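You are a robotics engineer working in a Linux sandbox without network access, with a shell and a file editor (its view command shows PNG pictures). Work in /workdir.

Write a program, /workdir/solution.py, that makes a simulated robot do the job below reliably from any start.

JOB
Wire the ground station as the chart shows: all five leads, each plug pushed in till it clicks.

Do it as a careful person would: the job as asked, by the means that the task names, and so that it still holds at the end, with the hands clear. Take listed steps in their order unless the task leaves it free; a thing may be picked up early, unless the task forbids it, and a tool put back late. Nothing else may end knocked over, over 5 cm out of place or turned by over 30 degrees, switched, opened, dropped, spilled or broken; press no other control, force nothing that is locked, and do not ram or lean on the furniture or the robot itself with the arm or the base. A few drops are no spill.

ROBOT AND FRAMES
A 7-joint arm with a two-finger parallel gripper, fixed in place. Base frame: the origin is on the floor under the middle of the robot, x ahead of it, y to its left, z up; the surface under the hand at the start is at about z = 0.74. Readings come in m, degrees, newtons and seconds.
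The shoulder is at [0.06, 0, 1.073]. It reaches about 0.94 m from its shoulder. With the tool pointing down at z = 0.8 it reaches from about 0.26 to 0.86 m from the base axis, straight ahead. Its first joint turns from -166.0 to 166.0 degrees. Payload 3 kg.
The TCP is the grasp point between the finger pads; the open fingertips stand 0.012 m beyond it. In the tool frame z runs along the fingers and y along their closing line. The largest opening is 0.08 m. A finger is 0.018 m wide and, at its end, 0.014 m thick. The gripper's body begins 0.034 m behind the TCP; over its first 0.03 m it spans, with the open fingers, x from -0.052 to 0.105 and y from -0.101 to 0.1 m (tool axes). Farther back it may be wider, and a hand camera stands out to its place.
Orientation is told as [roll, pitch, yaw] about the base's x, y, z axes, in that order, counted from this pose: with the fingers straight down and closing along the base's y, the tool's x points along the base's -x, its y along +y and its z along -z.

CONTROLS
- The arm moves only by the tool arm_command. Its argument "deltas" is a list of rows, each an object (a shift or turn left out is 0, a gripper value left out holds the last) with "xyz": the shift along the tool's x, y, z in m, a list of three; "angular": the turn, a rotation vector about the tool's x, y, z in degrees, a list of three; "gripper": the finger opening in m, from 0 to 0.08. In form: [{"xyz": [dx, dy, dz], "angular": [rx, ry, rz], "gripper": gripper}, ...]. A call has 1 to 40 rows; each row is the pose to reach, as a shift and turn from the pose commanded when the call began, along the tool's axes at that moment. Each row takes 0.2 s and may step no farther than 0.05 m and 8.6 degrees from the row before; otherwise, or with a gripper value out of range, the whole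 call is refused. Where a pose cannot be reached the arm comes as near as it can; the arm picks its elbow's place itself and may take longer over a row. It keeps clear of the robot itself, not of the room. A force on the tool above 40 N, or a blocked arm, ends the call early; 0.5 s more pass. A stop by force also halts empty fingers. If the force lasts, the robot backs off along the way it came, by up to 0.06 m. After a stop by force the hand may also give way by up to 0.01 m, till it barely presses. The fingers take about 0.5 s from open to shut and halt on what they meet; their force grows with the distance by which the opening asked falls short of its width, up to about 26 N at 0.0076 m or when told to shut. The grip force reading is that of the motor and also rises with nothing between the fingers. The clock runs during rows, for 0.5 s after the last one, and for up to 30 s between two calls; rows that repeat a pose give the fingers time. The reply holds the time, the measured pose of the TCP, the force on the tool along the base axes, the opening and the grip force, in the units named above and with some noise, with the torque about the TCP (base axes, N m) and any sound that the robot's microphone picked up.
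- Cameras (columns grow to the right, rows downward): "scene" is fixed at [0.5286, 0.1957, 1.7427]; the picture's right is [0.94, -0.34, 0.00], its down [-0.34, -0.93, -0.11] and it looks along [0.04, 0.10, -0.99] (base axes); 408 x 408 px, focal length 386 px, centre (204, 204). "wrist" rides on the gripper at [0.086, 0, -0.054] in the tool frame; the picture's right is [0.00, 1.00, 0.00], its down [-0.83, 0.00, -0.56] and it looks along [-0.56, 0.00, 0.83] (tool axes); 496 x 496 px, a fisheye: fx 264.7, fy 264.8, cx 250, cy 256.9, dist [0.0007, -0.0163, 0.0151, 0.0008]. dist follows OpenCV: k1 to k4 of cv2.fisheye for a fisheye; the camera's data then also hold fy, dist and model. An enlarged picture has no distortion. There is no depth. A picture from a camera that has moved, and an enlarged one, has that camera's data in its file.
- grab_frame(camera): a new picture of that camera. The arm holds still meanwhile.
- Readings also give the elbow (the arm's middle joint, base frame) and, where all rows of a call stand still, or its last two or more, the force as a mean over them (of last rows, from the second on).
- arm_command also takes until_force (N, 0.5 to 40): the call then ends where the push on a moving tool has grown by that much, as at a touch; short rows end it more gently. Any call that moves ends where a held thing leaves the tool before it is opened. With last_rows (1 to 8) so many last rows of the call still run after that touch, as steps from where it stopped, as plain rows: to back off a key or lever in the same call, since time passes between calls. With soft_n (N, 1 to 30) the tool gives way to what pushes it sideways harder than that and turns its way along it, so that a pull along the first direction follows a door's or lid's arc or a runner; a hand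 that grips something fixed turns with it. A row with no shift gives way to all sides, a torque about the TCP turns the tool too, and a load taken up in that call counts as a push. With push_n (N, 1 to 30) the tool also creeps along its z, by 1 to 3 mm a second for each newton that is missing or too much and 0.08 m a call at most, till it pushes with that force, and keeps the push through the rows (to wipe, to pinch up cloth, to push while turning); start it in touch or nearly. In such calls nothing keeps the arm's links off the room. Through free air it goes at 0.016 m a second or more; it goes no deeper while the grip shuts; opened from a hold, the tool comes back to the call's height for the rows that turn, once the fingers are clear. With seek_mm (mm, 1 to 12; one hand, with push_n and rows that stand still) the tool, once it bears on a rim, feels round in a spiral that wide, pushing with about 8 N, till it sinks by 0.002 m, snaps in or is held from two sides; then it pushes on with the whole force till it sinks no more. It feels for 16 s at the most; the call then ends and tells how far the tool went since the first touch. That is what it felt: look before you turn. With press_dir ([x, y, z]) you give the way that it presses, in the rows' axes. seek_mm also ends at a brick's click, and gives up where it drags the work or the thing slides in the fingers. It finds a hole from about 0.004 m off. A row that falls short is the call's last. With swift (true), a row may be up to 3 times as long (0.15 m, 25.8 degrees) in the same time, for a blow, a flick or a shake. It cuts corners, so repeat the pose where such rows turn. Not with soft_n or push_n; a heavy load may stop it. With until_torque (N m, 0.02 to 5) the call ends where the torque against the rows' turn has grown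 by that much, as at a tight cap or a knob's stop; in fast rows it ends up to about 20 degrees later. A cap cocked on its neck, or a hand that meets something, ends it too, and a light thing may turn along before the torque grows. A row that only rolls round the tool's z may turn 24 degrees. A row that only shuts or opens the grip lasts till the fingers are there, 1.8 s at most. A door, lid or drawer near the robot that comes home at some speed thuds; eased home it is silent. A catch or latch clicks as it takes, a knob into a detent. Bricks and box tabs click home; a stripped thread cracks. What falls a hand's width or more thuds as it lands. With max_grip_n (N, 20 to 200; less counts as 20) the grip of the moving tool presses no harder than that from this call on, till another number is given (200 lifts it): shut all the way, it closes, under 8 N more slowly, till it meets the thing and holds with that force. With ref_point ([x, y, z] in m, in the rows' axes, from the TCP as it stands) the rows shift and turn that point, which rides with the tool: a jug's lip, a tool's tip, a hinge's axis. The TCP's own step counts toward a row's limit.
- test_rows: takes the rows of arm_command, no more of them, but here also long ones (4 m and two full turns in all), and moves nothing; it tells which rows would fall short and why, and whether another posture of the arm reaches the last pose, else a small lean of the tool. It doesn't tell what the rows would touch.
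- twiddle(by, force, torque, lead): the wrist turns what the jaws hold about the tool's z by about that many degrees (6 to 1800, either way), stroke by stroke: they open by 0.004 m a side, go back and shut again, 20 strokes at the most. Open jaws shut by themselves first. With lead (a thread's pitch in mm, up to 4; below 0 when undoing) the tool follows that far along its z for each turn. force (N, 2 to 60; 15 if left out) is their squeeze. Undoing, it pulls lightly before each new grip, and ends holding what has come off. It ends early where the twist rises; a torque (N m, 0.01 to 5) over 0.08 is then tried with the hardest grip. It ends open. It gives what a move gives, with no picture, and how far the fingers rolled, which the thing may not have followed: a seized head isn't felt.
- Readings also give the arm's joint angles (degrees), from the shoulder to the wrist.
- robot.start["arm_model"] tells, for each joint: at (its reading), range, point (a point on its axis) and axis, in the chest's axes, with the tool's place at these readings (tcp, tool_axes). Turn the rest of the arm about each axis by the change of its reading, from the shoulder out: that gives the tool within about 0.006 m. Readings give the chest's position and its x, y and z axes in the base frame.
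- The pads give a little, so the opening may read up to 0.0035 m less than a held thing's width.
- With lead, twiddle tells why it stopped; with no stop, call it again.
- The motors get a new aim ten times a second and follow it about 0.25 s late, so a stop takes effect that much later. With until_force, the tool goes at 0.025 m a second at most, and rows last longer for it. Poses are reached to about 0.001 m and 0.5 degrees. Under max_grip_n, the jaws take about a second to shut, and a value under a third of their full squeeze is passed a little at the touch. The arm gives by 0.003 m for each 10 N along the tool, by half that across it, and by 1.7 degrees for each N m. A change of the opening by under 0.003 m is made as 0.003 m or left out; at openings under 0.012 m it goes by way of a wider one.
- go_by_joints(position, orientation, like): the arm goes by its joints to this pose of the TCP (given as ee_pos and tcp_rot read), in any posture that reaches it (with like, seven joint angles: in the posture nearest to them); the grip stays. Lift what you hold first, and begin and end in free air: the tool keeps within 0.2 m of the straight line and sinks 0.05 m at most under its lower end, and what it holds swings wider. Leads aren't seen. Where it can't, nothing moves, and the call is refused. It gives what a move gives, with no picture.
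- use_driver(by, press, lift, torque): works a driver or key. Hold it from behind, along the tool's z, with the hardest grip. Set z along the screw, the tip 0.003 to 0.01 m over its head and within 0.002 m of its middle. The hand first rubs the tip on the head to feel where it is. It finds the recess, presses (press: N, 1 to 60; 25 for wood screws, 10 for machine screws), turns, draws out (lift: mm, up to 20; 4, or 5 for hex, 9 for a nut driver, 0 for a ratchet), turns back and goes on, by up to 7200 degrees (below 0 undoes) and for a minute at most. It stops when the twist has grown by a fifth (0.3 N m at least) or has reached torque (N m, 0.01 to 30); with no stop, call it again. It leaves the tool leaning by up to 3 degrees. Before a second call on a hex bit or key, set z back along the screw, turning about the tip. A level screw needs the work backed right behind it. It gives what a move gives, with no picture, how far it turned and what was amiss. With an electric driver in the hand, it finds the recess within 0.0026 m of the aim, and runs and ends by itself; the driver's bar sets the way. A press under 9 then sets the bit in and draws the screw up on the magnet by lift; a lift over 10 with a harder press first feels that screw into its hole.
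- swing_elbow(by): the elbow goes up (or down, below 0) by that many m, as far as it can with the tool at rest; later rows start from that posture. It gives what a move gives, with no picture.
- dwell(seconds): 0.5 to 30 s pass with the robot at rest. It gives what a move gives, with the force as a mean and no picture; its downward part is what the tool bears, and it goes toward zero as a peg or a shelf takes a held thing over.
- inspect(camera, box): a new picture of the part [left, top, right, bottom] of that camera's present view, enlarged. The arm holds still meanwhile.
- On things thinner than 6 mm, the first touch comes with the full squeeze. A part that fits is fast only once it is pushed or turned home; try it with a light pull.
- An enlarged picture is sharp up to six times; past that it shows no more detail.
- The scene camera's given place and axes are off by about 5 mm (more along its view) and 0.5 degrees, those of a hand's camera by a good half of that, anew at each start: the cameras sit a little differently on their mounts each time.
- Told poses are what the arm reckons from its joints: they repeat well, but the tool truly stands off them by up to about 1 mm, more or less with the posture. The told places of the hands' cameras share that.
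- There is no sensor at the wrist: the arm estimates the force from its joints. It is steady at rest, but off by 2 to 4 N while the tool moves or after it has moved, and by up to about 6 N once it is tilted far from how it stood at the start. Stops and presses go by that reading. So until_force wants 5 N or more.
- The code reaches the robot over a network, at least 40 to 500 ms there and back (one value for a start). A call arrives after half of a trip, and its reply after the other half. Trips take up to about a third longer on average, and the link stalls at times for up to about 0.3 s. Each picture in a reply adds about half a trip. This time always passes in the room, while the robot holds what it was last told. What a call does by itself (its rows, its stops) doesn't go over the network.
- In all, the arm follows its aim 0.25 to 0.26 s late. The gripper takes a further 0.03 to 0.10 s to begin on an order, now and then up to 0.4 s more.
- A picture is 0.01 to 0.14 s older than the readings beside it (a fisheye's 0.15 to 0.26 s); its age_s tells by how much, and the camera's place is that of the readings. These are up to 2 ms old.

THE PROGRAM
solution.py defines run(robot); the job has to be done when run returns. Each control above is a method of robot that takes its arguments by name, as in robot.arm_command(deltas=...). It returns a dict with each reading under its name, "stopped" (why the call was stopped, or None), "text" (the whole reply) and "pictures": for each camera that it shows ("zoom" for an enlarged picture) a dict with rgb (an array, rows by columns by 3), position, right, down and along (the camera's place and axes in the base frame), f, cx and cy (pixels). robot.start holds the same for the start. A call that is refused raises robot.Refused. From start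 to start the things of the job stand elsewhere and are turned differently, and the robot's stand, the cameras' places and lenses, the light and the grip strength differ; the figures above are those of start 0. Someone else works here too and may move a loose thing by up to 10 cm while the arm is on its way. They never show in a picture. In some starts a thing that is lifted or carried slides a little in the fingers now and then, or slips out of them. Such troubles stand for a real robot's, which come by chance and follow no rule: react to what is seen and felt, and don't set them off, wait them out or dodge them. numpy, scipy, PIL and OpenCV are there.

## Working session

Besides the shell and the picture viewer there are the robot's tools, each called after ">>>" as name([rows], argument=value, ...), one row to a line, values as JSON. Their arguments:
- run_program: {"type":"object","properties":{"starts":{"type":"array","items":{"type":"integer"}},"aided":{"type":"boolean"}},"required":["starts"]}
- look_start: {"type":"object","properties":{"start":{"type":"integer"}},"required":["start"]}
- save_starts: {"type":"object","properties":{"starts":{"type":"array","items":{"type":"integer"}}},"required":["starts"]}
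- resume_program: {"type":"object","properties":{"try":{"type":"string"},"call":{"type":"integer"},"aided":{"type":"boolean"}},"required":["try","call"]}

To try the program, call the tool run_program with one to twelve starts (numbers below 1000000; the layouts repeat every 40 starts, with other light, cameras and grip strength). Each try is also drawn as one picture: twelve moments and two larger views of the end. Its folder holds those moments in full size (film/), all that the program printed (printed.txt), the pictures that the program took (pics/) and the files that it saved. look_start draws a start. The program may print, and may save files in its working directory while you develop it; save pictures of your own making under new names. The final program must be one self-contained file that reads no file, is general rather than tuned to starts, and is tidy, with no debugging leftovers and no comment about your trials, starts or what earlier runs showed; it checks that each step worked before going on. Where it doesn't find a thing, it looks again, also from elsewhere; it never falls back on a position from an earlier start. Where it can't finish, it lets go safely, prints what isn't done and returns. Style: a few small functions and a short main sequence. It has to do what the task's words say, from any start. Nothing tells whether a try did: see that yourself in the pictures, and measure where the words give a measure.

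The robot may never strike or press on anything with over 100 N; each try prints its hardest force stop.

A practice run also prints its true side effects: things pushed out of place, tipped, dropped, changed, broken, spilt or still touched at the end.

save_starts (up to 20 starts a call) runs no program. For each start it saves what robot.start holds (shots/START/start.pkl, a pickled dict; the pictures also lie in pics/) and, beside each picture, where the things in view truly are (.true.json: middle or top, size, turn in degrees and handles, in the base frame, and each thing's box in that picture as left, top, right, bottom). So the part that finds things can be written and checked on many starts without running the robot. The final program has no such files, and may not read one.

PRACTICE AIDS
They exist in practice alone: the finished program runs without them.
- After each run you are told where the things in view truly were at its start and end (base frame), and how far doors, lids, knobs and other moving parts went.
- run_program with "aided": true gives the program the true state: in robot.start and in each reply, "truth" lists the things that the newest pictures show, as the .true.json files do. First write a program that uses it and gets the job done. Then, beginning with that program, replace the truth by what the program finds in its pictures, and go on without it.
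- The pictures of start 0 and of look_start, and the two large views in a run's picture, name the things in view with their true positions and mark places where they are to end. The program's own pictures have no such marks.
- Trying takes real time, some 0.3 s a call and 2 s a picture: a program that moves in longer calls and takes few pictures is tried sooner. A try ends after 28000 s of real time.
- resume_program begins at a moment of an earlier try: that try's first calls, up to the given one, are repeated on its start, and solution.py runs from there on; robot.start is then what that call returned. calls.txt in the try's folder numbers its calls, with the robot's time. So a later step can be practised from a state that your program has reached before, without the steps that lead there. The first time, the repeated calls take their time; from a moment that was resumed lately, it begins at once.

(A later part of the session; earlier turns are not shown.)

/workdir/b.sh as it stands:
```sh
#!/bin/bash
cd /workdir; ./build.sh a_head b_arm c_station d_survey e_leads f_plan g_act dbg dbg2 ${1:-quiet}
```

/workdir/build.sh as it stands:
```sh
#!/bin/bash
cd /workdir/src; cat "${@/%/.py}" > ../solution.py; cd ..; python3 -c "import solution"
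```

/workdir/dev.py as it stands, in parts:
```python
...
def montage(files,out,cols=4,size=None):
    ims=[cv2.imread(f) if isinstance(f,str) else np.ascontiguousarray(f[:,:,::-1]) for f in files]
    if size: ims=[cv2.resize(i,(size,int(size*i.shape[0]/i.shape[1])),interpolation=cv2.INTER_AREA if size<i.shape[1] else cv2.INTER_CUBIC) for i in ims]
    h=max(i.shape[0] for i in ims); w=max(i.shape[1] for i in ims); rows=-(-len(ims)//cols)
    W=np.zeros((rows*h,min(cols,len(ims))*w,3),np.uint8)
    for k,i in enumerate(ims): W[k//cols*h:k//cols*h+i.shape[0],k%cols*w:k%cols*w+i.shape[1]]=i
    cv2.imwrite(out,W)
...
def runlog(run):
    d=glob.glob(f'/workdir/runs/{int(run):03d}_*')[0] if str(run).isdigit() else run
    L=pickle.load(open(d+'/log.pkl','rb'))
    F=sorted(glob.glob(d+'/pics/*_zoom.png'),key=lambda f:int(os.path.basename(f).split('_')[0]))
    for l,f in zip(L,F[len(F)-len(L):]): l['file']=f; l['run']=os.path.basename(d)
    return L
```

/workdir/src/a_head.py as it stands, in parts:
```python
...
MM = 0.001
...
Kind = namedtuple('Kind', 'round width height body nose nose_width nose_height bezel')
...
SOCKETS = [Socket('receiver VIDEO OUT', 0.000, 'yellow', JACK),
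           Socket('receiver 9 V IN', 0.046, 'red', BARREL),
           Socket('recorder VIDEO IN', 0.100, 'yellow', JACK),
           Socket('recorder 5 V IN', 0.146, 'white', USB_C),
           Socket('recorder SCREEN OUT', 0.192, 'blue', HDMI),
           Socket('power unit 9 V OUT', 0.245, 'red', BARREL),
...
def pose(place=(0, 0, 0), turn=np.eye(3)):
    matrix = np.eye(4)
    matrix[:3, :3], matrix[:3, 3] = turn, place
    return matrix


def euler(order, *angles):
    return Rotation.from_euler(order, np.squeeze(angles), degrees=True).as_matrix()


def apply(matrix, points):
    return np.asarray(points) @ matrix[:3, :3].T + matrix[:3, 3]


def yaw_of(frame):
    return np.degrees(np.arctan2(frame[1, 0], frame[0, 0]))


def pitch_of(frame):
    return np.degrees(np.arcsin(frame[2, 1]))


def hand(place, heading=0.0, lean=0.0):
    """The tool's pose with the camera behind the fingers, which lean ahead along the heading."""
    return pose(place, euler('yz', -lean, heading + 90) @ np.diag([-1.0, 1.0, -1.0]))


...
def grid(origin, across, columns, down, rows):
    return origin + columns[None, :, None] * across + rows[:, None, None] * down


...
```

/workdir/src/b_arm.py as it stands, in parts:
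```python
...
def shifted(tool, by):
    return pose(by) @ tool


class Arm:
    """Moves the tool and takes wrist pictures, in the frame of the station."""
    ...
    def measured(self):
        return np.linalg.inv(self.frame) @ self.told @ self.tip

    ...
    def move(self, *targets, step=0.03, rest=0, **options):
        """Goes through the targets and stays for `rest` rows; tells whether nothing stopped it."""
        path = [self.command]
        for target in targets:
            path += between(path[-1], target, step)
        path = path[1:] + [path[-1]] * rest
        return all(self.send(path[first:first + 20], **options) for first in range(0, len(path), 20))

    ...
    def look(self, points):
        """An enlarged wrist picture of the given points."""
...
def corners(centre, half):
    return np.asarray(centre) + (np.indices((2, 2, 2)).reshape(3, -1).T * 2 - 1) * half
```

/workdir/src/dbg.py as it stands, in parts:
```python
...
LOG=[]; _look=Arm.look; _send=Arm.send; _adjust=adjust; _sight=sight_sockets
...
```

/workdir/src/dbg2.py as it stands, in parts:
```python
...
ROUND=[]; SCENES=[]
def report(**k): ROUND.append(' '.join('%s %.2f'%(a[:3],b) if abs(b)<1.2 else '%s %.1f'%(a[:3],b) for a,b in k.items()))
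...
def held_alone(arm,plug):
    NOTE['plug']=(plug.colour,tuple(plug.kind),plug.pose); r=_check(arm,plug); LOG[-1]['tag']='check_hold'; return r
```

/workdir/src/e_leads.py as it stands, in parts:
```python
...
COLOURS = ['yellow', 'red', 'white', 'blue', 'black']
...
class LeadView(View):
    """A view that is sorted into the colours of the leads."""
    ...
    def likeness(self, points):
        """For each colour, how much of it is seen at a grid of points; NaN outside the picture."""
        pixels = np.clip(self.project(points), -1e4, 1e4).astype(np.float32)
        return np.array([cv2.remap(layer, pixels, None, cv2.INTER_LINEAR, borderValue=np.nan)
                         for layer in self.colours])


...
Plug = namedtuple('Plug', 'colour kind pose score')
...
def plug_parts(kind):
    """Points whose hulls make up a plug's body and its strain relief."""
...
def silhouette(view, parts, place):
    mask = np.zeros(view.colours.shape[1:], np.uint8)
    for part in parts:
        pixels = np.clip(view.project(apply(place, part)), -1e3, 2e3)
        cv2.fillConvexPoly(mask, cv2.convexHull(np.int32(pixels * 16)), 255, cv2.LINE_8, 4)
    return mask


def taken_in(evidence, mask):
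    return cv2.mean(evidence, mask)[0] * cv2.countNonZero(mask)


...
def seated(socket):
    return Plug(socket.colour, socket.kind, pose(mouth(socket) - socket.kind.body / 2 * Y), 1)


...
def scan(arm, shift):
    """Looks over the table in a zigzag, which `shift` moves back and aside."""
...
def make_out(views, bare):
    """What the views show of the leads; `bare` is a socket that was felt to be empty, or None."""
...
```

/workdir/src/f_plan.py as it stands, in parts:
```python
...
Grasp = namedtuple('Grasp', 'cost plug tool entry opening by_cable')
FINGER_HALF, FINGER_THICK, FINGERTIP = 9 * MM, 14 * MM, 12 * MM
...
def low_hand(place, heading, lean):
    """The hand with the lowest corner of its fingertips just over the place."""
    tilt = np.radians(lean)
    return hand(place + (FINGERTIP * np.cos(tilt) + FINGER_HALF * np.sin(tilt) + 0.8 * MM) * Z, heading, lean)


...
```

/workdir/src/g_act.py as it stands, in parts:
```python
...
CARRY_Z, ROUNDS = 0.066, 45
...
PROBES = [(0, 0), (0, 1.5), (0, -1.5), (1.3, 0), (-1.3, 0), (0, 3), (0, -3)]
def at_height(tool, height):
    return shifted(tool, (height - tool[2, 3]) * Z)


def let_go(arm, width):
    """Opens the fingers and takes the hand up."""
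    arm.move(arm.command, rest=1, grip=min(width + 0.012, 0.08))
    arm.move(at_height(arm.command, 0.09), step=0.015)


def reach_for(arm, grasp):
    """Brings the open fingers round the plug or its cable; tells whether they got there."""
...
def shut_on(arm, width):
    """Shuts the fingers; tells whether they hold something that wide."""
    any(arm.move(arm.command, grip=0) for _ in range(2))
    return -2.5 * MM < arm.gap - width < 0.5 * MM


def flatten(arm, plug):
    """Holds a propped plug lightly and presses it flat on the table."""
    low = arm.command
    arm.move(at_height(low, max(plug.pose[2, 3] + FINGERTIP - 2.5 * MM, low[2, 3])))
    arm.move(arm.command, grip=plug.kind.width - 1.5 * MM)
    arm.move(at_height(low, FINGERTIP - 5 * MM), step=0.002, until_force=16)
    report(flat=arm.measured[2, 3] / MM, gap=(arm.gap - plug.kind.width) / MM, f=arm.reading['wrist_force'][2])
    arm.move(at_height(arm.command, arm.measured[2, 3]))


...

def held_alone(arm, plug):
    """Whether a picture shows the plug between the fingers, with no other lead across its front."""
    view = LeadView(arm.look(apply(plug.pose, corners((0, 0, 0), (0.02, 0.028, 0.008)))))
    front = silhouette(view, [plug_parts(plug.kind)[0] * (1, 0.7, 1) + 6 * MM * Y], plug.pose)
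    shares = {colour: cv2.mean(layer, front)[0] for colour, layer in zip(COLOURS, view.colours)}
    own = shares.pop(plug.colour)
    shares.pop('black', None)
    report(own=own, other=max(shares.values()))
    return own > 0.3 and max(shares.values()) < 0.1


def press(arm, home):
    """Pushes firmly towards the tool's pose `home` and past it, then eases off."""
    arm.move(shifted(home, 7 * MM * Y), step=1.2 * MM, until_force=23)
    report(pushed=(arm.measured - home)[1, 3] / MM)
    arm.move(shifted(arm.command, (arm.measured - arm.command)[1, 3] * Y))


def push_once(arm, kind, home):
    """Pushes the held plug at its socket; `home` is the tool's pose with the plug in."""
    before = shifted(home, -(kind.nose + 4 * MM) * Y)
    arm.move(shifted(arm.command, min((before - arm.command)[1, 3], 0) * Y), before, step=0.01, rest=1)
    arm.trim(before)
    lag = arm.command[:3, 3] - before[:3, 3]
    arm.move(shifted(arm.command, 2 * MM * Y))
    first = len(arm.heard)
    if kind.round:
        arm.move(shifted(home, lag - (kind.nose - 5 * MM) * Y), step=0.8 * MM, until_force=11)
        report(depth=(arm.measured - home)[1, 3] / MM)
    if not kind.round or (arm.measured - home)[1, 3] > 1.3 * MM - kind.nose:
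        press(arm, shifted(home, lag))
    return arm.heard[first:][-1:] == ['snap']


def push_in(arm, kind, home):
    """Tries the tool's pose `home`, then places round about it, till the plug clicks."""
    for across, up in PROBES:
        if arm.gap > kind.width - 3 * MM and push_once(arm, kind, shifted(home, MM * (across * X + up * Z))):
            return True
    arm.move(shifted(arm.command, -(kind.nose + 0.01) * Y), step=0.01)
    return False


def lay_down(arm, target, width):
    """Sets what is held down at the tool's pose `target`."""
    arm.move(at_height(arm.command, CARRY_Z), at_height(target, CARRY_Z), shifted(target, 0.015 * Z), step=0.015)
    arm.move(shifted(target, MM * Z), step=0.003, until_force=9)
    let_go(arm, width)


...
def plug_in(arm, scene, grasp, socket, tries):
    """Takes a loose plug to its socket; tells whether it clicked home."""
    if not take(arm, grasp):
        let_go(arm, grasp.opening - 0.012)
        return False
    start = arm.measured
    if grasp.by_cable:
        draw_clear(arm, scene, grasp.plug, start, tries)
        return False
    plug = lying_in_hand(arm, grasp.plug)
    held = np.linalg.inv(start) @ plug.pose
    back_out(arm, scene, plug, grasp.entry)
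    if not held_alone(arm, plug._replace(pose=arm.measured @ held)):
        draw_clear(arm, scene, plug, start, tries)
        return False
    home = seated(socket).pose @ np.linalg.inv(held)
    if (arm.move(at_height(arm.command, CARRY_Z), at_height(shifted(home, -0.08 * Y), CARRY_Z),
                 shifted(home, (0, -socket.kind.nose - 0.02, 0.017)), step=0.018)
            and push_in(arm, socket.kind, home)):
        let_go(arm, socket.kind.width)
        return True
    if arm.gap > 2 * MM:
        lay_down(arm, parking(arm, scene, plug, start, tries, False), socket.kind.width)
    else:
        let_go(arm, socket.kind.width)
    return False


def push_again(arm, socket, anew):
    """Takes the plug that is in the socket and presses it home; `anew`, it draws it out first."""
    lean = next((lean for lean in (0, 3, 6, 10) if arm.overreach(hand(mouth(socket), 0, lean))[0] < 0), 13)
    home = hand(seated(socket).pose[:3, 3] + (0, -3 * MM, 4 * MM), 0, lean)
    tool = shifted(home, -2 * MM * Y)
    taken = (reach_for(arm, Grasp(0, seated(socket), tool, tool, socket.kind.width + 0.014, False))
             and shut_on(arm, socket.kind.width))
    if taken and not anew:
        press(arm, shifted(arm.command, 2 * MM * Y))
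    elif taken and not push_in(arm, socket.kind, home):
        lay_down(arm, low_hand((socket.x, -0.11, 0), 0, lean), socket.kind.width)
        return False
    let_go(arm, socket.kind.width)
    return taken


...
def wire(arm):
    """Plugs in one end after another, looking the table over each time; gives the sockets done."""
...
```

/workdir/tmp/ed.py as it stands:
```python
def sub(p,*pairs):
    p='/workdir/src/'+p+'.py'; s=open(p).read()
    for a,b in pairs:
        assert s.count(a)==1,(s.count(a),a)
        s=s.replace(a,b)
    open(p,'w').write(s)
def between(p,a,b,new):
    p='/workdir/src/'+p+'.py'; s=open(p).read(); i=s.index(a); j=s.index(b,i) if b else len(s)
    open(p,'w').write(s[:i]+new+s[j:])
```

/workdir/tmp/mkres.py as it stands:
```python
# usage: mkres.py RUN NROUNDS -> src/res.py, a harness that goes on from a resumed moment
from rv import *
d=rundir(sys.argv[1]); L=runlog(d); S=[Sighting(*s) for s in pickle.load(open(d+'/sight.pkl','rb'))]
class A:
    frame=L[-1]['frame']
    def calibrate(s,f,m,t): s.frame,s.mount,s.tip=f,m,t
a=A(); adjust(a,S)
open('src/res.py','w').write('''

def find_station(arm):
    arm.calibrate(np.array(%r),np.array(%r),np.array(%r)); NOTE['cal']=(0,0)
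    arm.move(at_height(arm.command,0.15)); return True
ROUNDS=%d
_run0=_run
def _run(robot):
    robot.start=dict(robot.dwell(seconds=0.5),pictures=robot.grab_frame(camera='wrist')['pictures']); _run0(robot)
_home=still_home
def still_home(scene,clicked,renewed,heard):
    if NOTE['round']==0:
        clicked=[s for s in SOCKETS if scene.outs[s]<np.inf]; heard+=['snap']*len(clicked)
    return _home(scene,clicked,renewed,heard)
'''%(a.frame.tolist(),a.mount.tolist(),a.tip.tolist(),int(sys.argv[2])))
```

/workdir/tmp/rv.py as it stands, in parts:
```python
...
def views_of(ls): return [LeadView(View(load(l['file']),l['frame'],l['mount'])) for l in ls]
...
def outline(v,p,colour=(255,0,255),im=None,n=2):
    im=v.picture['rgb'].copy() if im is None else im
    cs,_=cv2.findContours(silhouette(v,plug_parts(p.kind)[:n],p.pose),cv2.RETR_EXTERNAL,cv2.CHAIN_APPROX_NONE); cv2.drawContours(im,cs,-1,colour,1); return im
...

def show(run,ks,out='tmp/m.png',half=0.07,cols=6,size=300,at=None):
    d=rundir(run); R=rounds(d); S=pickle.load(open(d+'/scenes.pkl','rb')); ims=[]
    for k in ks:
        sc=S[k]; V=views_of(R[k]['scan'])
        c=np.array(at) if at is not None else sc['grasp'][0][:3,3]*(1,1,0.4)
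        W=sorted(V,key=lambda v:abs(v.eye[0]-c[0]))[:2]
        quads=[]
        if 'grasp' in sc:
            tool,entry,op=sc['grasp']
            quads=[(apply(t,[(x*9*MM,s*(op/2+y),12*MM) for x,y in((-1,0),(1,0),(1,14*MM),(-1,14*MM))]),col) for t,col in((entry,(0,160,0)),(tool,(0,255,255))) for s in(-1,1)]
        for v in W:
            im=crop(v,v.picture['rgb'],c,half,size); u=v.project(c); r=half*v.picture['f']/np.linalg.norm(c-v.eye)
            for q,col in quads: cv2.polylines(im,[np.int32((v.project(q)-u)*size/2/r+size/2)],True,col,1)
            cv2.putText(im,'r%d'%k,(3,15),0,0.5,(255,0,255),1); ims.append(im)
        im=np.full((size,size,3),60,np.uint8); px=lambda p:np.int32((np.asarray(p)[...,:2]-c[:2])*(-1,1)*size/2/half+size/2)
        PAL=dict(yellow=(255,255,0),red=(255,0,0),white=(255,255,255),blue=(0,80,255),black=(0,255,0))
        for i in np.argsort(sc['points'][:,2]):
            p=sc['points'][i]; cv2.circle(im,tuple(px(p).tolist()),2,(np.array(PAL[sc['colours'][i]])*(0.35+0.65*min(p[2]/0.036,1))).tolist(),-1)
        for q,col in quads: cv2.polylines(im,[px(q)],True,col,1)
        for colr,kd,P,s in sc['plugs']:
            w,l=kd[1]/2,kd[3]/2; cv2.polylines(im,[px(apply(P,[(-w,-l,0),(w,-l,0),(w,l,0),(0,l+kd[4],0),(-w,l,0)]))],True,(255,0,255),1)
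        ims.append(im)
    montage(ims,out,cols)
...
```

```bash
cd /workdir && cat > tmp/t_s.py <<'EOF'
from rv import *
def sag(v,plug):
    k=plug.kind; tip=(k.body/2+k.nose)*Y; parts=plug_parts(k)
    ev=v.colours[COLOURS.index(plug.colour)]-0.5
    ts=range(-16,47,2)
    return max(ts,key=lambda t:taken_in(ev,silhouette(v,parts,plug.pose@pose(tip,euler('x',t))@pose(-tip))))
rows=[]; ims=[]
for d in sorted(glob.glob('runs/023*')):
    L=[l for l in runlog(d) if l['tag']=='check_hold']; held=None
    for l in L:
        c,k,P=l['note']['plug']; k=Kind(*k)
        if l['tool'][2,3]<0.03: held=np.linalg.inv(l['tool'])@P; first=True
        else: first=False
        plug=Plug(c,k,l['tool']@held,1); v=views_of([l])[0]
        T=[t for t in l['truth'] if t['colour']==c]
        t=min(T,key=lambda t:np.linalg.norm(t['c']-plug.pose[:3,3]))
        e=apply(np.linalg.inv(plug.pose),t['c'])*1e3
        rows.append((d[-2:],l['n'],c,'A' if first else 'B',round(sag(v,plug)),e.round(1).tolist(),t['tilt']))
        if not first and abs(rows[-1][4])>=6: ims.append(cv2.resize(np.hstack([outline(v,plug),np.uint8(np.dstack([v.colours[COLOURS.index(c)]]*3)*255)]),(600,300)))
for r in rows:
    if abs(r[4])>=6 and r[3]=='B': print(r)
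import collections
for ab in 'AB': print(ab,sorted(collections.Counter(r[4] for r in rows if r[3]==ab).items()))
A=[l for l in runlog('runs/025_start59') if l['n']==414][0]; B=runlog('runs/029_start59')
c,k,P=A['note']['plug']; held=np.linalg.inv(A['tool'])@P
print([round(sag(views_of([l])[0],Plug(c,Kind(*k),l['tool']@held,1))) for l in [A]+B])
montage(ims[:12],'tmp/m.png',3)
EOF
./py tmp/t_s.py
```

```text
('42', 86, 'yellow', 'B', 22, [-1.0, 3.5, 2.4], 76)
('42', 278, 'white', 'B', 12, [-1.2, 1.6, 0.5], 71)
('44', 49, 'yellow', 'B', 46, [0.3, 3.7, 1.1], 82)
('44', 80, 'yellow', 'B', 46, [0.1, 2.9, 0.9], 79)
('44', 181, 'white', 'B', 44, [0.3, -1.6, 1.2], 82)
('48', 253, 'yellow', 'B', 44, [0.1, 2.8, 1.8], 76)
('73', 126, 'blue', 'B', 20, [0.5, -0.8, -4.8], 96)
('79', 49, 'yellow', 'B', 46, [-0.5, 4.6, 1.7], 84)
('79', 303, 'black', 'B', 10, [-0.8, -0.3, 0.2], 73)
A [(-8, 3), (-6, 1), (-4, 3), (-2, 14), (0, 26), (2, 11), (4, 8), (6, 1), (28, 1), (30, 1), (44, 1)]
B [(-4, 6), (-2, 17), (0, 25), (2, 10), (4, 2), (10, 1), (12, 1), (20, 1), (22, 1), (44, 2), (46, 3)]
[0, 28, 30, 34, 32, 34, 32, 32, 26, 28, 26, 26, 32, 36]
```

View /workdir/tmp/m.png

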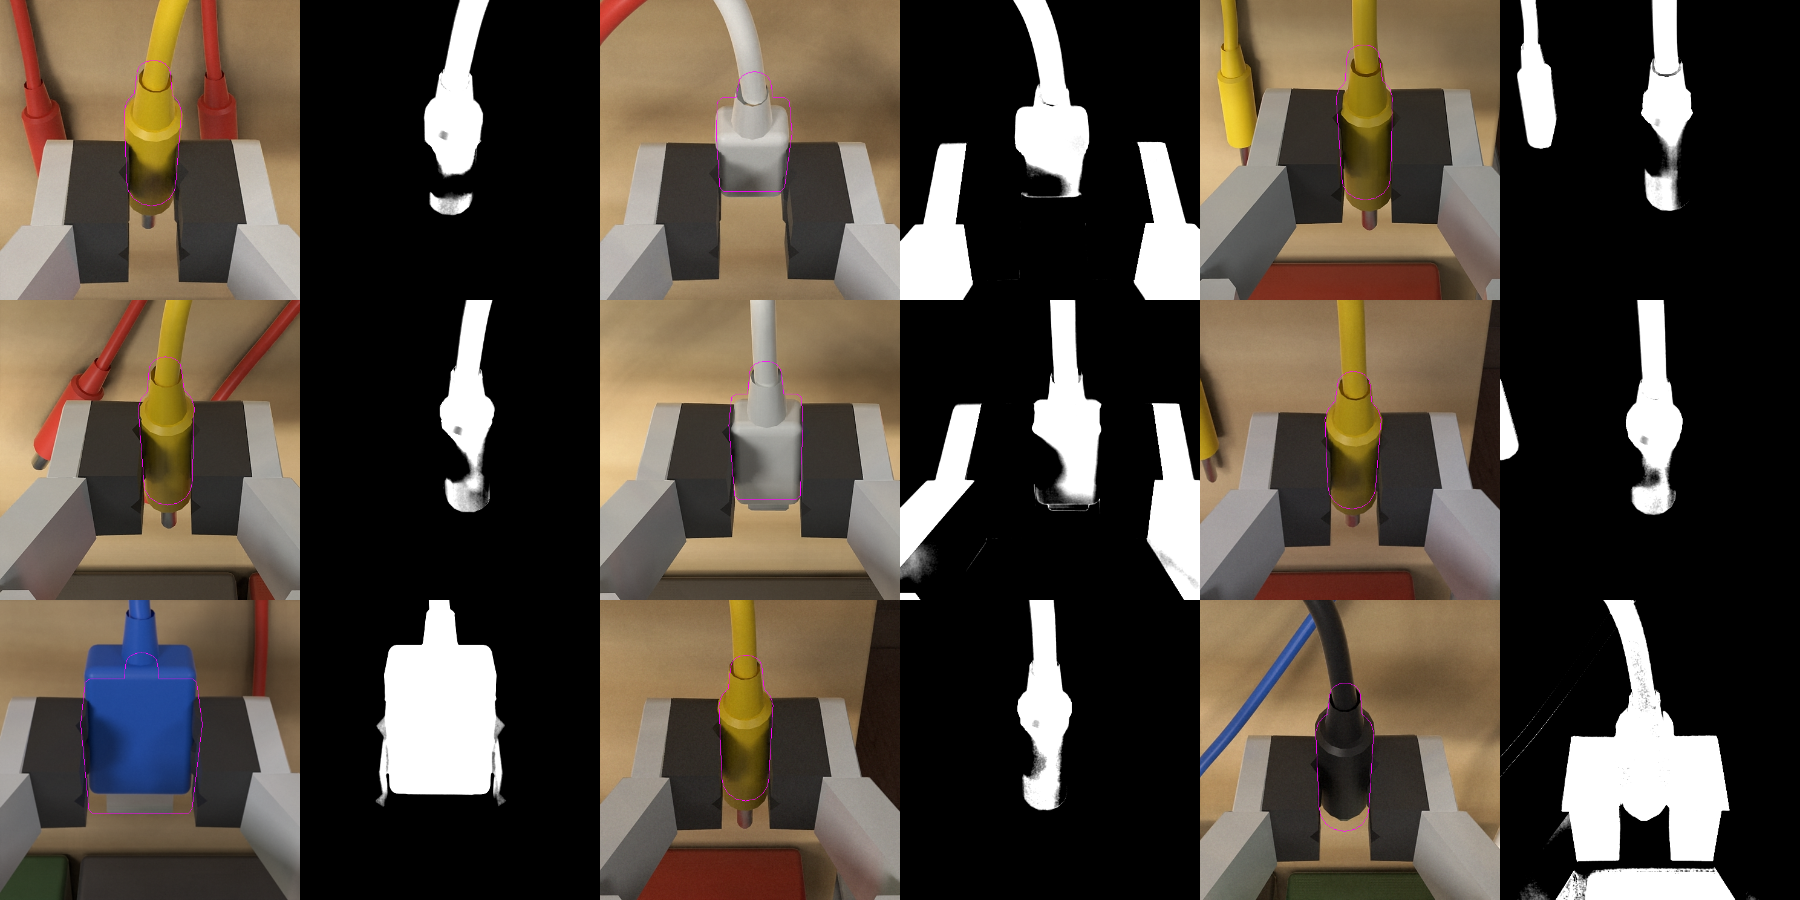

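```bash
cd /workdir && python3 - <<'EOF'
s=open('tmp/t_s.py').read()
i=s.index('def sag'); j=s.index('rows=[]')
s=s[:i]+'''def sag(v,plug):
    k=plug.kind
    flanks=grid(np.array([0,-k.body/2,-k.height/2]),X,np.array([-0.37,0.37])*k.width,-Z,np.arange(-4,10,0.5)*MM)
    return float(np.nan_to_num(v.likeness(apply(plug.pose,flanks))[COLOURS.index(plug.colour)]).min(1).sum()*0.5-4)
'''+s[j:].replace('abs(rows[-1][4])>=6','rows[-1][4]>=2').replace('abs(r[4])>=6','r[4]>=2')
open('tmp/t_s.py','w').write(s)
EOF
./py tmp/t_s.py
```

```text
('73', 126, 'blue', 'B', 8, [0.5, -0.8, -4.8], 96)
A [(-4, 19), (-3, 18), (-2, 15), (-1, 14), (0, 4)]
B [(-4, 13), (-3, 20), (-2, 17), (-1, 13), (0, 5), (8, 1)]
[-1, 10, 10, 10, 10, 9, 9, 10, 9, 10, 10, 10, 10, 10]
```

```bash
cd /workdir && cat > tmp/e8.py <<'EOF'
from ed import *
between('g_act','def held_alone','def press(','''def look_at_held(arm, plug):
    return LeadView(arm.look(apply(plug.pose, corners((0, 0, -0.004), (0.02, 0.028, 0.012)))))


def held_alone(arm, plug):
    """Whether a picture shows the plug between the fingers, with no other lead across its front."""
    view = look_at_held(arm, plug)
    front = silhouette(view, [plug_parts(plug.kind)[0] * (1, 0.7, 1) + 6 * MM * Y], plug.pose)
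    shares = {colour: cv2.mean(layer, front)[0] for colour, layer in zip(COLOURS, view.colours)}
    own = shares.pop(plug.colour)
    shares.pop('black', None)
    report(own=own, other=max(shares.values()))
    return own > 0.3 and max(shares.values()) < 0.1


def has_slipped(arm, plug):
    """Whether the plug has left the fingers, or a picture shows its tail sunk out of them."""
    kind, step = plug.kind, 0.5 * MM
    flanks = grid(np.array([0, -kind.body, -kind.height]) / 2, X, np.array([-0.37, 0.37]) * kind.width,
                  -Z, np.arange(20) * step)
    own = look_at_held(arm, plug).likeness(apply(plug.pose, flanks))[COLOURS.index(plug.colour)]
    report(sag=np.nansum(own.min(1)) * step / MM)
    return arm.gap < kind.width - 3 * MM or np.nansum(own.min(1)) * step > 4.5 * MM


''')
between('g_act','def push_in(','def lay_down','''def push_in(arm, socket, home):
    """Tries the tool's pose `home`, then places round about it, till the plug clicks or slips."""
    plug, nose = seated(socket), socket.kind.nose
    for across, up in PROBES:
        arm.move(shifted(home, (0, -nose - 0.026, 0.012)), step=0.012, rest=1)
        if has_slipped(arm, plug._replace(pose=arm.measured @ np.linalg.inv(home) @ plug.pose)):
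            break
        if push_once(arm, socket.kind, shifted(home, MM * (across * X + up * Z))):
            return True
        arm.move(shifted(arm.command, (home - arm.command)[1, 3] * Y - (nose + 0.008) * Y), step=0.01)
    return False


''')
sub('g_act',('''    arm.move(shifted(arm.command, min((before - arm.command)[1, 3], 0) * Y), before, step=0.01, rest=1)
''','''    arm.move(before, step=0.01, rest=1)
'''),('''    if (arm.move(at_height(arm.command, CARRY_Z), at_height(shifted(home, -0.08 * Y), CARRY_Z),
                 shifted(home, (0, -socket.kind.nose - 0.02, 0.017)), step=0.018)
            and push_in(arm, socket.kind, home)):
''','''    if (arm.move(at_height(arm.command, CARRY_Z), at_height(shifted(home, -0.08 * Y), CARRY_Z), step=0.018)
            and push_in(arm, socket, home)):
'''),('''    elif taken and not push_in(arm, socket.kind, home):
        lay_down(arm, low_hand((socket.x, -0.11, 0), 0, lean), socket.kind.width)
        return False
''','''    elif taken:
        arm.move(shifted(arm.command, -(socket.kind.nose + 6 * MM) * Y), step=0.005)
        if not push_in(arm, socket, home):
            lay_down(arm, low_hand((socket.x, -0.11, 0), 0, lean), socket.kind.width)
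            return False
'''))
EOF
cd tmp && python3 e8.py && cd .. && ./py tmp/mkres.py 025_start59 3 && ./build.sh a_head b_arm c_station d_survey e_leads f_plan g_act dbg dbg2 verbose res && cat > src/probe.py <<'EOF'

def show(arm,tag,colour='white'):
    v=arm.look(apply(arm.measured,corners((0,0,0.008),(0.035,0.025,0.01))))
    T=[t for t in LOG[-1]['truth'] if t['colour']==colour]
    t=min(T,key=lambda t:np.linalg.norm(t['c']-arm.measured[:3,3])) if T else None
    print(tag,'tool',(arm.measured[:3,3]*1e3).round(1),'F',(np.array(arm.reading['wrist_force'])@arm.frame[:3,:3]).round(1),'gap %.1f'%(arm.gap*1e3),arm.heard,t and ((t['c']*1e3).round(1),'rel',((t['c']-arm.measured[:3,3])*1e3).round(1),round(t['heading']),t['tilt']))
_find=find_station
def begin(robot):
    robot.start=dict(robot.dwell(seconds=0.5),pictures=robot.grab_frame(camera='wrist')['pictures'])
    arm=Arm(robot); arm.move,mv=(lambda *a,**k:None),arm.move; _find(arm); arm.move=mv; return arm
EOF
cat > src/p1.py <<'EOF'
def _run(robot):
    arm=begin(robot); show(arm,'start'); s=SOCKETS[6]
    home=hand((s.x,-0.0135-0.003,0.036+0.0083))
    print(push_in(arm,s,home),ROUND); show(arm,'after')
    lay_down(arm,low_hand((0.28,-0.1,0),0,0),s.kind.width); show(arm,'laid')
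    wire(arm)
EOF
./build.sh a_head b_arm c_station d_survey e_leads f_plan g_act dbg dbg2 verbose res probe p1
```

```text
(no output)
```

>>> resume_program(try="025_start59", call=420, aided=true)

```text
start 59: the program ran to its end; ended at 767 s after 102 calls; force stops 0; side effects: none; picture: runs/030_start59/film.png
truly, at the start (base frame, m): yellow lead middle [0.191, 0.521, 0.742]; yellow lead plug middle [0.25, 0.601, 0.745], turned -50.0 degrees; yellow lead plug middle [0.281, 0.564, 0.745], turned -50.0 degrees; red lead middle [0.275, 0.515, 0.742]; red lead plug middle [0.341, 0.613, 0.745], turned -46.0 degrees; red lead plug middle [0.375, 0.578, 0.745], turned -46.0 degrees; white lead middle [0.356, 0.445, 0.742]; white lead plug middle [0.421, 0.523, 0.744], turned -53.0 degrees; white lead plug middle [0.45, 0.485, 0.744], turned -53.0 degrees; blue lead middle [0.377, 0.366, 0.742]; blue lead plug middle [0.476, 0.429, 0.745], turned -69.0 degrees; blue lead plug middle [0.492, 0.384, 0.745], turned -69.0 degrees; black lead middle [0.535, 0.236, 0.742]; black lead plug middle [0.556, 0.332, 0.745], turned -26.0 degrees; black lead plug middle [0.599, 0.311, 0.745], turned -26.0 degrees
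truly, at the end (base frame, m): yellow lead middle [0.275, 0.594, 0.763]; yellow lead plug middle [0.309, 0.688, 0.776], turned -45.0 degrees; yellow lead plug middle [0.379, 0.617, 0.776], turned -46.0 degrees; red lead middle [0.332, 0.512, 0.763]; red lead plug middle [0.339, 0.653, 0.776], turned -45.0 degrees; red lead plug middle [0.479, 0.512, 0.776], turned -47.0 degrees; white lead middle [0.444, 0.393, 0.752]; white lead plug middle [0.447, 0.481, 0.744], turned -26.0 degrees; white lead plug middle [0.513, 0.48, 0.776], turned -45.0 degrees; blue lead middle [0.442, 0.405, 0.759]; blue lead plug middle [0.442, 0.549, 0.776], turned -45.0 degrees; blue lead plug middle [0.588, 0.404, 0.776], turned -45.0 degrees; black lead middle [0.521, 0.343, 0.759]; black lead plug middle [0.545, 0.447, 0.776], turned -45.0 degrees; black lead plug middle [0.624, 0.367, 0.776], turned -45.0 degrees; wiring chart middle [0.662, 0.736, 0.888], turned -51.0 degrees
start tool [290.7 -27.2  43.9] F [-0.4  2.   2.4] gap 16.0 [] (array([290.9, -22.4,  27. ]), 'rel', array([  0.2,   4.8, -16.8]), -1, 112)
False ['sag 10.0']
after tool [291.3 -51.1  56.6] F [0.1 1.5 0.3] gap 16.0 [] (array([291.6, -45.7,  40.1]), 'rel', array([  0.3,   5.4, -16.5]), -1, 112)
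laid tool [ 279.6 -100.    89.9] F [-0.4  2.9  1.6] gap 28.9 [] (array([279.6, -95.9,   4. ]), 'rel', array([  0. ,   4.1, -85.9]), 0, 90)
r0 n23 sag 10.0 6 whi (280,-98,7) h-1 s1.16 c0.2 p5 a-2 | dz -0.4 F1 gap -0.6 | own 0.87 oth 0.00 sag 0.00 pus -1.6 OK
r1 n56 3 whi (202,-57,5) h26 s0.98 c9.5 CABLE a-37 m4 e(29,-7,8) | dz 0.4 F1 gap -0.9 | park (219,-59) --
r2 n79 3 whi (214,-57,6) h25 s0.91 c8.3 CABLE a-47 e(14,6,8) | dz -0.2 F2 gap -0.9 | park (249,-59) --
rounds 3 cal 0 0.00 outs [1.5, 1.5, 1.0, inf, 0.5, 1.1, 0.3, 0.2, 0.4, 0.7] real 162
```

```bash
cd /workdir && ./py tmp/mkres.py 025_start64 3 && cat > src/p1.py <<'EOF'
def _run(robot):
    arm=begin(robot); arm.move(at_height(arm.command,0.15))
    for depth,way,sq in [(4.5,0,1.5),(4.5,1,1.5),(4.5,-1,1.5),(4.5,1,0),(4.5,-1,0)]:
        scene=make_out(scan(arm,0),None)
        plug=[p for p in scene.plugs if p.colour=='white'][0]
        tool=low_hand(apply(plug.pose,-1*MM*Y)*(1,1,0),yaw_of(plug.pose),0)
        print('plug',(plug.pose[:3,3]*1e3).round(),round(yaw_of(plug.pose)),round(pitch_of(plug.pose)),depth,way,sq)
        reach_for(arm,Grasp(0,plug,tool,tool,0.026,False)); low=arm.command
        arm.move(at_height(low,max(plug.pose[2,3]+FINGERTIP-depth*MM,low[2,3])))
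        arm.move(arm.command,grip=plug.kind.width-sq*MM); show(arm,' light')
        arm.move(at_height(low,FINGERTIP+3*MM),step=0.002,until_force=16); show(arm,' down')
        arm.move(at_height(shifted(low,way*0.014*plug.pose[:3,0]),FINGERTIP-3*MM),step=0.002,until_force=16); show(arm,' swept')
        arm.move(at_height(arm.command,arm.measured[2,3])); shut_on(arm,0.017); show(arm,' shut')
        let_go(arm,0.017)
EOF
./build.sh a_head b_arm c_station d_survey e_leads f_plan g_act dbg dbg2 verbose res probe p1
```

```text
(no output)
```

>>> resume_program(try="025_start64", call=480, aided=true)

```text
start 64: the program ran to its end; ended at 908 s after 146 calls; force stops 0; side effects: none; picture: runs/031_start64/film.png
truly, at the start (base frame, m): yellow lead middle [0.405, 0.476, 0.742]; yellow lead plug middle [0.454, 0.563, 0.745], turned -43.0 degrees; yellow lead plug middle [0.489, 0.53, 0.745], turned -43.0 degrees; red lead middle [0.399, 0.381, 0.742]; red lead plug middle [0.485, 0.461, 0.745], turned -59.0 degrees; red lead plug middle [0.51, 0.42, 0.745], turned -59.0 degrees; white lead middle [0.51, 0.3, 0.742]; white lead plug middle [0.553, 0.392, 0.744], turned -38.0 degrees; white lead plug middle [0.59, 0.362, 0.744], turned -38.0 degrees; blue lead middle [0.605, 0.24, 0.742]; blue lead plug middle [0.663, 0.337, 0.745], turned -47.0 degrees; blue lead plug middle [0.704, 0.309, 0.745], turned -42.0 degrees; black lead middle [0.574, 0.185, 0.744]; black lead plug middle [0.632, 0.264, 0.745], turned -48.0 degrees; black lead plug middle [0.66, 0.23, 0.745], turned -50.0 degrees
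truly, at the end (base frame, m): yellow lead middle [0.453, 0.48, 0.765]; yellow lead plug middle [0.485, 0.582, 0.776], turned -45.0 degrees; yellow lead plug middle [0.556, 0.511, 0.776], turned -45.0 degrees; red lead middle [0.548, 0.386, 0.763]; red lead plug middle [0.514, 0.543, 0.776], turned -42.0 degrees; white lead middle [0.494, 0.413, 0.754]; white lead plug middle [0.587, 0.477, 0.775], turned -46.0 degrees; white lead plug middle [0.574, 0.393, 0.754], turned -66.0 degrees; blue lead middle [0.606, 0.239, 0.742]; blue lead plug middle [0.666, 0.334, 0.745], turned -47.0 degrees; blue lead plug middle [0.704, 0.309, 0.745], turned -42.0 degrees; black lead middle [0.574, 0.186, 0.744]; black lead plug middle [0.632, 0.264, 0.746], turned -48.0 degrees; black lead plug middle [0.66, 0.231, 0.746], turned -50.0 degrees; wiring chart middle [0.826, 0.573, 0.888], turned -53.0 degrees
 5. ] gap 18.0 [] (array([193. , -76.5,  11.6]), 'rel', array([ 0.2,  2.8, -4.8]), -10, 104)
plug [193. -80.  13.] -3 23 4.5 1 1.5
 light tool [193.  -79.6  20.1] F [0.  0.8 1.2] gap 18.4 [] (array([193.7, -77.2,  14.6]), 'rel', array([ 0.7,  2.3, -5.5]), -17, 113)
 down tool [193.4 -79.5  19.2] F [-0.1 -0.6 10.7] gap 18.4 [] (array([194.4, -76.5,  13.6]), 'rel', array([ 1. ,  3. , -5.6]), -16, 113)
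 swept tool [203.5 -77.5  16.2] F [-7.3  2.8 14.5] gap 18.4 [] (array([204.3, -75.1,  11.6]), 'rel', array([ 0.8,  2.3, -4.6]), -10, 103)
 shut tool [207.  -80.5  16.3] F [-1.1  2.1  3.9] gap 18.0 [] (array([207.8, -78.7,  11.6]), 'rel', array([ 0.8,  1.8, -4.7]), -10, 102)
plug [207. -81.  14.] -4 25 4.5 -1 1.5
 light tool [206.9 -81.   21.2] F [-0.4  1.2  1.9] gap 18.2 [] (array([207.8, -78.7,  14.6]), 'rel', array([ 1. ,  2.3, -6.6]), -19, 114)
 down tool [206.8 -80.2  20.6] F [-0.6 -0.2 12.7] gap 18.4 [] (array([207.8, -78.7,  13.6]), 'rel', array([ 1. ,  1.6, -7. ]), -18, 112)
 swept tool [195.2 -78.8  14.4] F [3.2 2.2 9.8] gap 18.0 [] (array([195.8, -76.5,   8.6]), 'rel', array([ 0.6,  2.3, -5.8]), -5, 90)
 shut tool [192.9 -80.4  14.3] F [0.6 0.8 1.9] gap 17.6 [] (array([193.7, -78.7,   8.6]), 'rel', array([ 0.8,  1.8, -5.7]), -4, 90)
plug [195. -81.  13.] -5 23 4.5 1 0
 light tool [194.1 -81.3  20.3] F [-0.1  0.4  1.2] gap 18.6 [] (array([195.1, -78.7,  14.6]), 'rel', array([ 1.1,  2.7, -5.7]), -19, 114)
 down tool [194.5 -80.4  19. ] F [-0.3  0.6  6.7] gap 18.6 [] (array([195.8, -77.9,  13.6]), 'rel', array([ 1.3,  2.5, -5.4]), -16, 110)
 swept tool [205.  -81.4  12.4] F [-5.2  0.4  6.6] gap 18.0 [] (array([205.7, -79.4,   8.6]), 'rel', array([ 0.7,  2.1, -3.8]), -6, 94)
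 shut tool [208.3 -82.6  12.3] F [-1.3  1.4  2.1] gap 17.4 [] (array([209.2, -80.1,   8.6]), 'rel', array([ 1. ,  2.5, -3.7]), -6, 93)
plug [209. -84.  12.] -7 22 4.5 -1 0
 light tool [208.5 -84.7  20.2] F [0.4 1.1 2. ] gap 18.4 [] (array([209.9, -82.2,  14.6]), 'rel', array([ 1.4,  2.5, -5.6]), -22, 113)
 down tool [208.9 -83.7  18.9] F [0.2 0.2 8.9] gap 18.4 [] (array([210. , -80.8,  13.6]), 'rel', array([ 1. ,  2.9, -5.3]), -20, 111)
 swept tool [196.6 -81.5  14.3] F [ 3.8  0.7 10. ] gap 18.4 [] (array([197.9, -78.7,   9.6]), 'rel', array([ 1.3,  2.9, -4.7]), -10, 96)
 shut tool [194.4 -82.4  15.1] F [1.1 1.1 3. ] gap 17.6 [] (array([195.8, -79.4,  10.6]), 'rel', array([ 1.4,  3. , -4.5]), -11, 95)
rounds 0 cal 0 0.00 outs [0.8, 3.5, 1.5, 0.9, inf, 2.5, inf, inf, inf, inf] real 161
```

```bash
cd /workdir && sed -i 's/plug.pose\[2, 3\] + FINGERTIP - 2.5 \* MM/plug.pose[2, 3] + FINGERTIP - 4 * MM/' src/g_act.py && ./py tmp/mkres.py 025_start59 2 && cat > src/p1.py <<'EOF'
_fl=flatten
def flatten(arm,plug):
    _fl(arm,plug); show(arm,'flat')
EOF
./build.sh a_head b_arm c_station d_survey e_leads f_plan g_act dbg dbg2 verbose res probe p1; sed -n 464,469p runs/025_start59/calls.txt
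```

```text
464 710.8 s arm_command
465 712.0 s arm_command
466 713.6 s arm_command
467 715.7 s arm_command
468 715.8 s inspect
469 717.3 s arm_command
```

>>> resume_program(try="025_start59", call=467, aided=true)

```text
start 59: the program ran to its end; ended at 807 s after 77 calls; force stops 0; side effects: none; picture: runs/032_start59/film.png
truly, at the start (base frame, m): yellow lead middle [0.191, 0.521, 0.742]; yellow lead plug middle [0.25, 0.601, 0.745], turned -50.0 degrees; yellow lead plug middle [0.281, 0.564, 0.745], turned -50.0 degrees; red lead middle [0.275, 0.515, 0.742]; red lead plug middle [0.341, 0.613, 0.745], turned -46.0 degrees; red lead plug middle [0.375, 0.578, 0.745], turned -46.0 degrees; white lead middle [0.356, 0.445, 0.742]; white lead plug middle [0.421, 0.523, 0.744], turned -53.0 degrees; white lead plug middle [0.45, 0.485, 0.744], turned -53.0 degrees; blue lead middle [0.377, 0.366, 0.742]; blue lead plug middle [0.476, 0.429, 0.745], turned -69.0 degrees; blue lead plug middle [0.492, 0.384, 0.745], turned -69.0 degrees; black lead middle [0.535, 0.236, 0.742]; black lead plug middle [0.556, 0.332, 0.745], turned -26.0 degrees; black lead plug middle [0.599, 0.311, 0.745], turned -26.0 degrees
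truly, at the end (base frame, m): yellow lead middle [0.275, 0.594, 0.763]; yellow lead plug middle [0.309, 0.688, 0.776], turned -45.0 degrees; yellow lead plug middle [0.379, 0.617, 0.776], turned -46.0 degrees; red lead middle [0.332, 0.512, 0.764]; red lead plug middle [0.339, 0.653, 0.776], turned -45.0 degrees; red lead plug middle [0.479, 0.512, 0.776], turned -47.0 degrees; white lead middle [0.432, 0.406, 0.754]; white lead plug middle [0.43, 0.506, 0.744], turned -19.0 degrees; white lead plug middle [0.512, 0.48, 0.775], turned -45.0 degrees; blue lead middle [0.442, 0.405, 0.76]; blue lead plug middle [0.442, 0.549, 0.776], turned -45.0 degrees; blue lead plug middle [0.588, 0.404, 0.776], turned -45.0 degrees; black lead middle [0.521, 0.343, 0.759]; black lead plug middle [0.545, 0.447, 0.776], turned -45.0 degrees; black lead plug middle [0.624, 0.367, 0.776], turned -45.0 degrees; lithium cell middle [0.849, 0.12, 0.779], turned 135.0 degrees
flat tool [ 285.9 -103.5   13.1] F [-0.8  1.5  1.3] gap 16.8 ['snap', 'snap', 'snap', 'snap', 'snap', 'snap', 'snap', 'snap'] (array([285.9, -99.5,   5. ]), 'rel', array([ 0.,  4., -8.]), 0, 90)
r0 n15 6 whi (285,-100,12) h0 s0.87 c0.8 p19 a-2 fla 12.2 gap -0.20 f 9.7 | dz 0.4 F1 gap -0.6 | bac 19.3 own 0.88 oth 0.00 sag 0.00 pus 0.27 OK
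r1 n54 3 whi (203,-58,5) h30 s1.01 c8.6 CABLE a-37 e(29,-7,8) | dz -0.1 F2 gap -1.3 | park (220,-59) --
Not done: the white lead is not plugged into recorder 5 V IN.
9 of 10 plugs have clicked home.
rounds 2 cal 0 0.00 outs [1.4, 1.5, 2.0, inf, 0.9, 1.2, 0.5, 1.2, 0.9, 0.8] real 133
```

```bash
cd /workdir && ./b.sh
```

```text
(no output)
```

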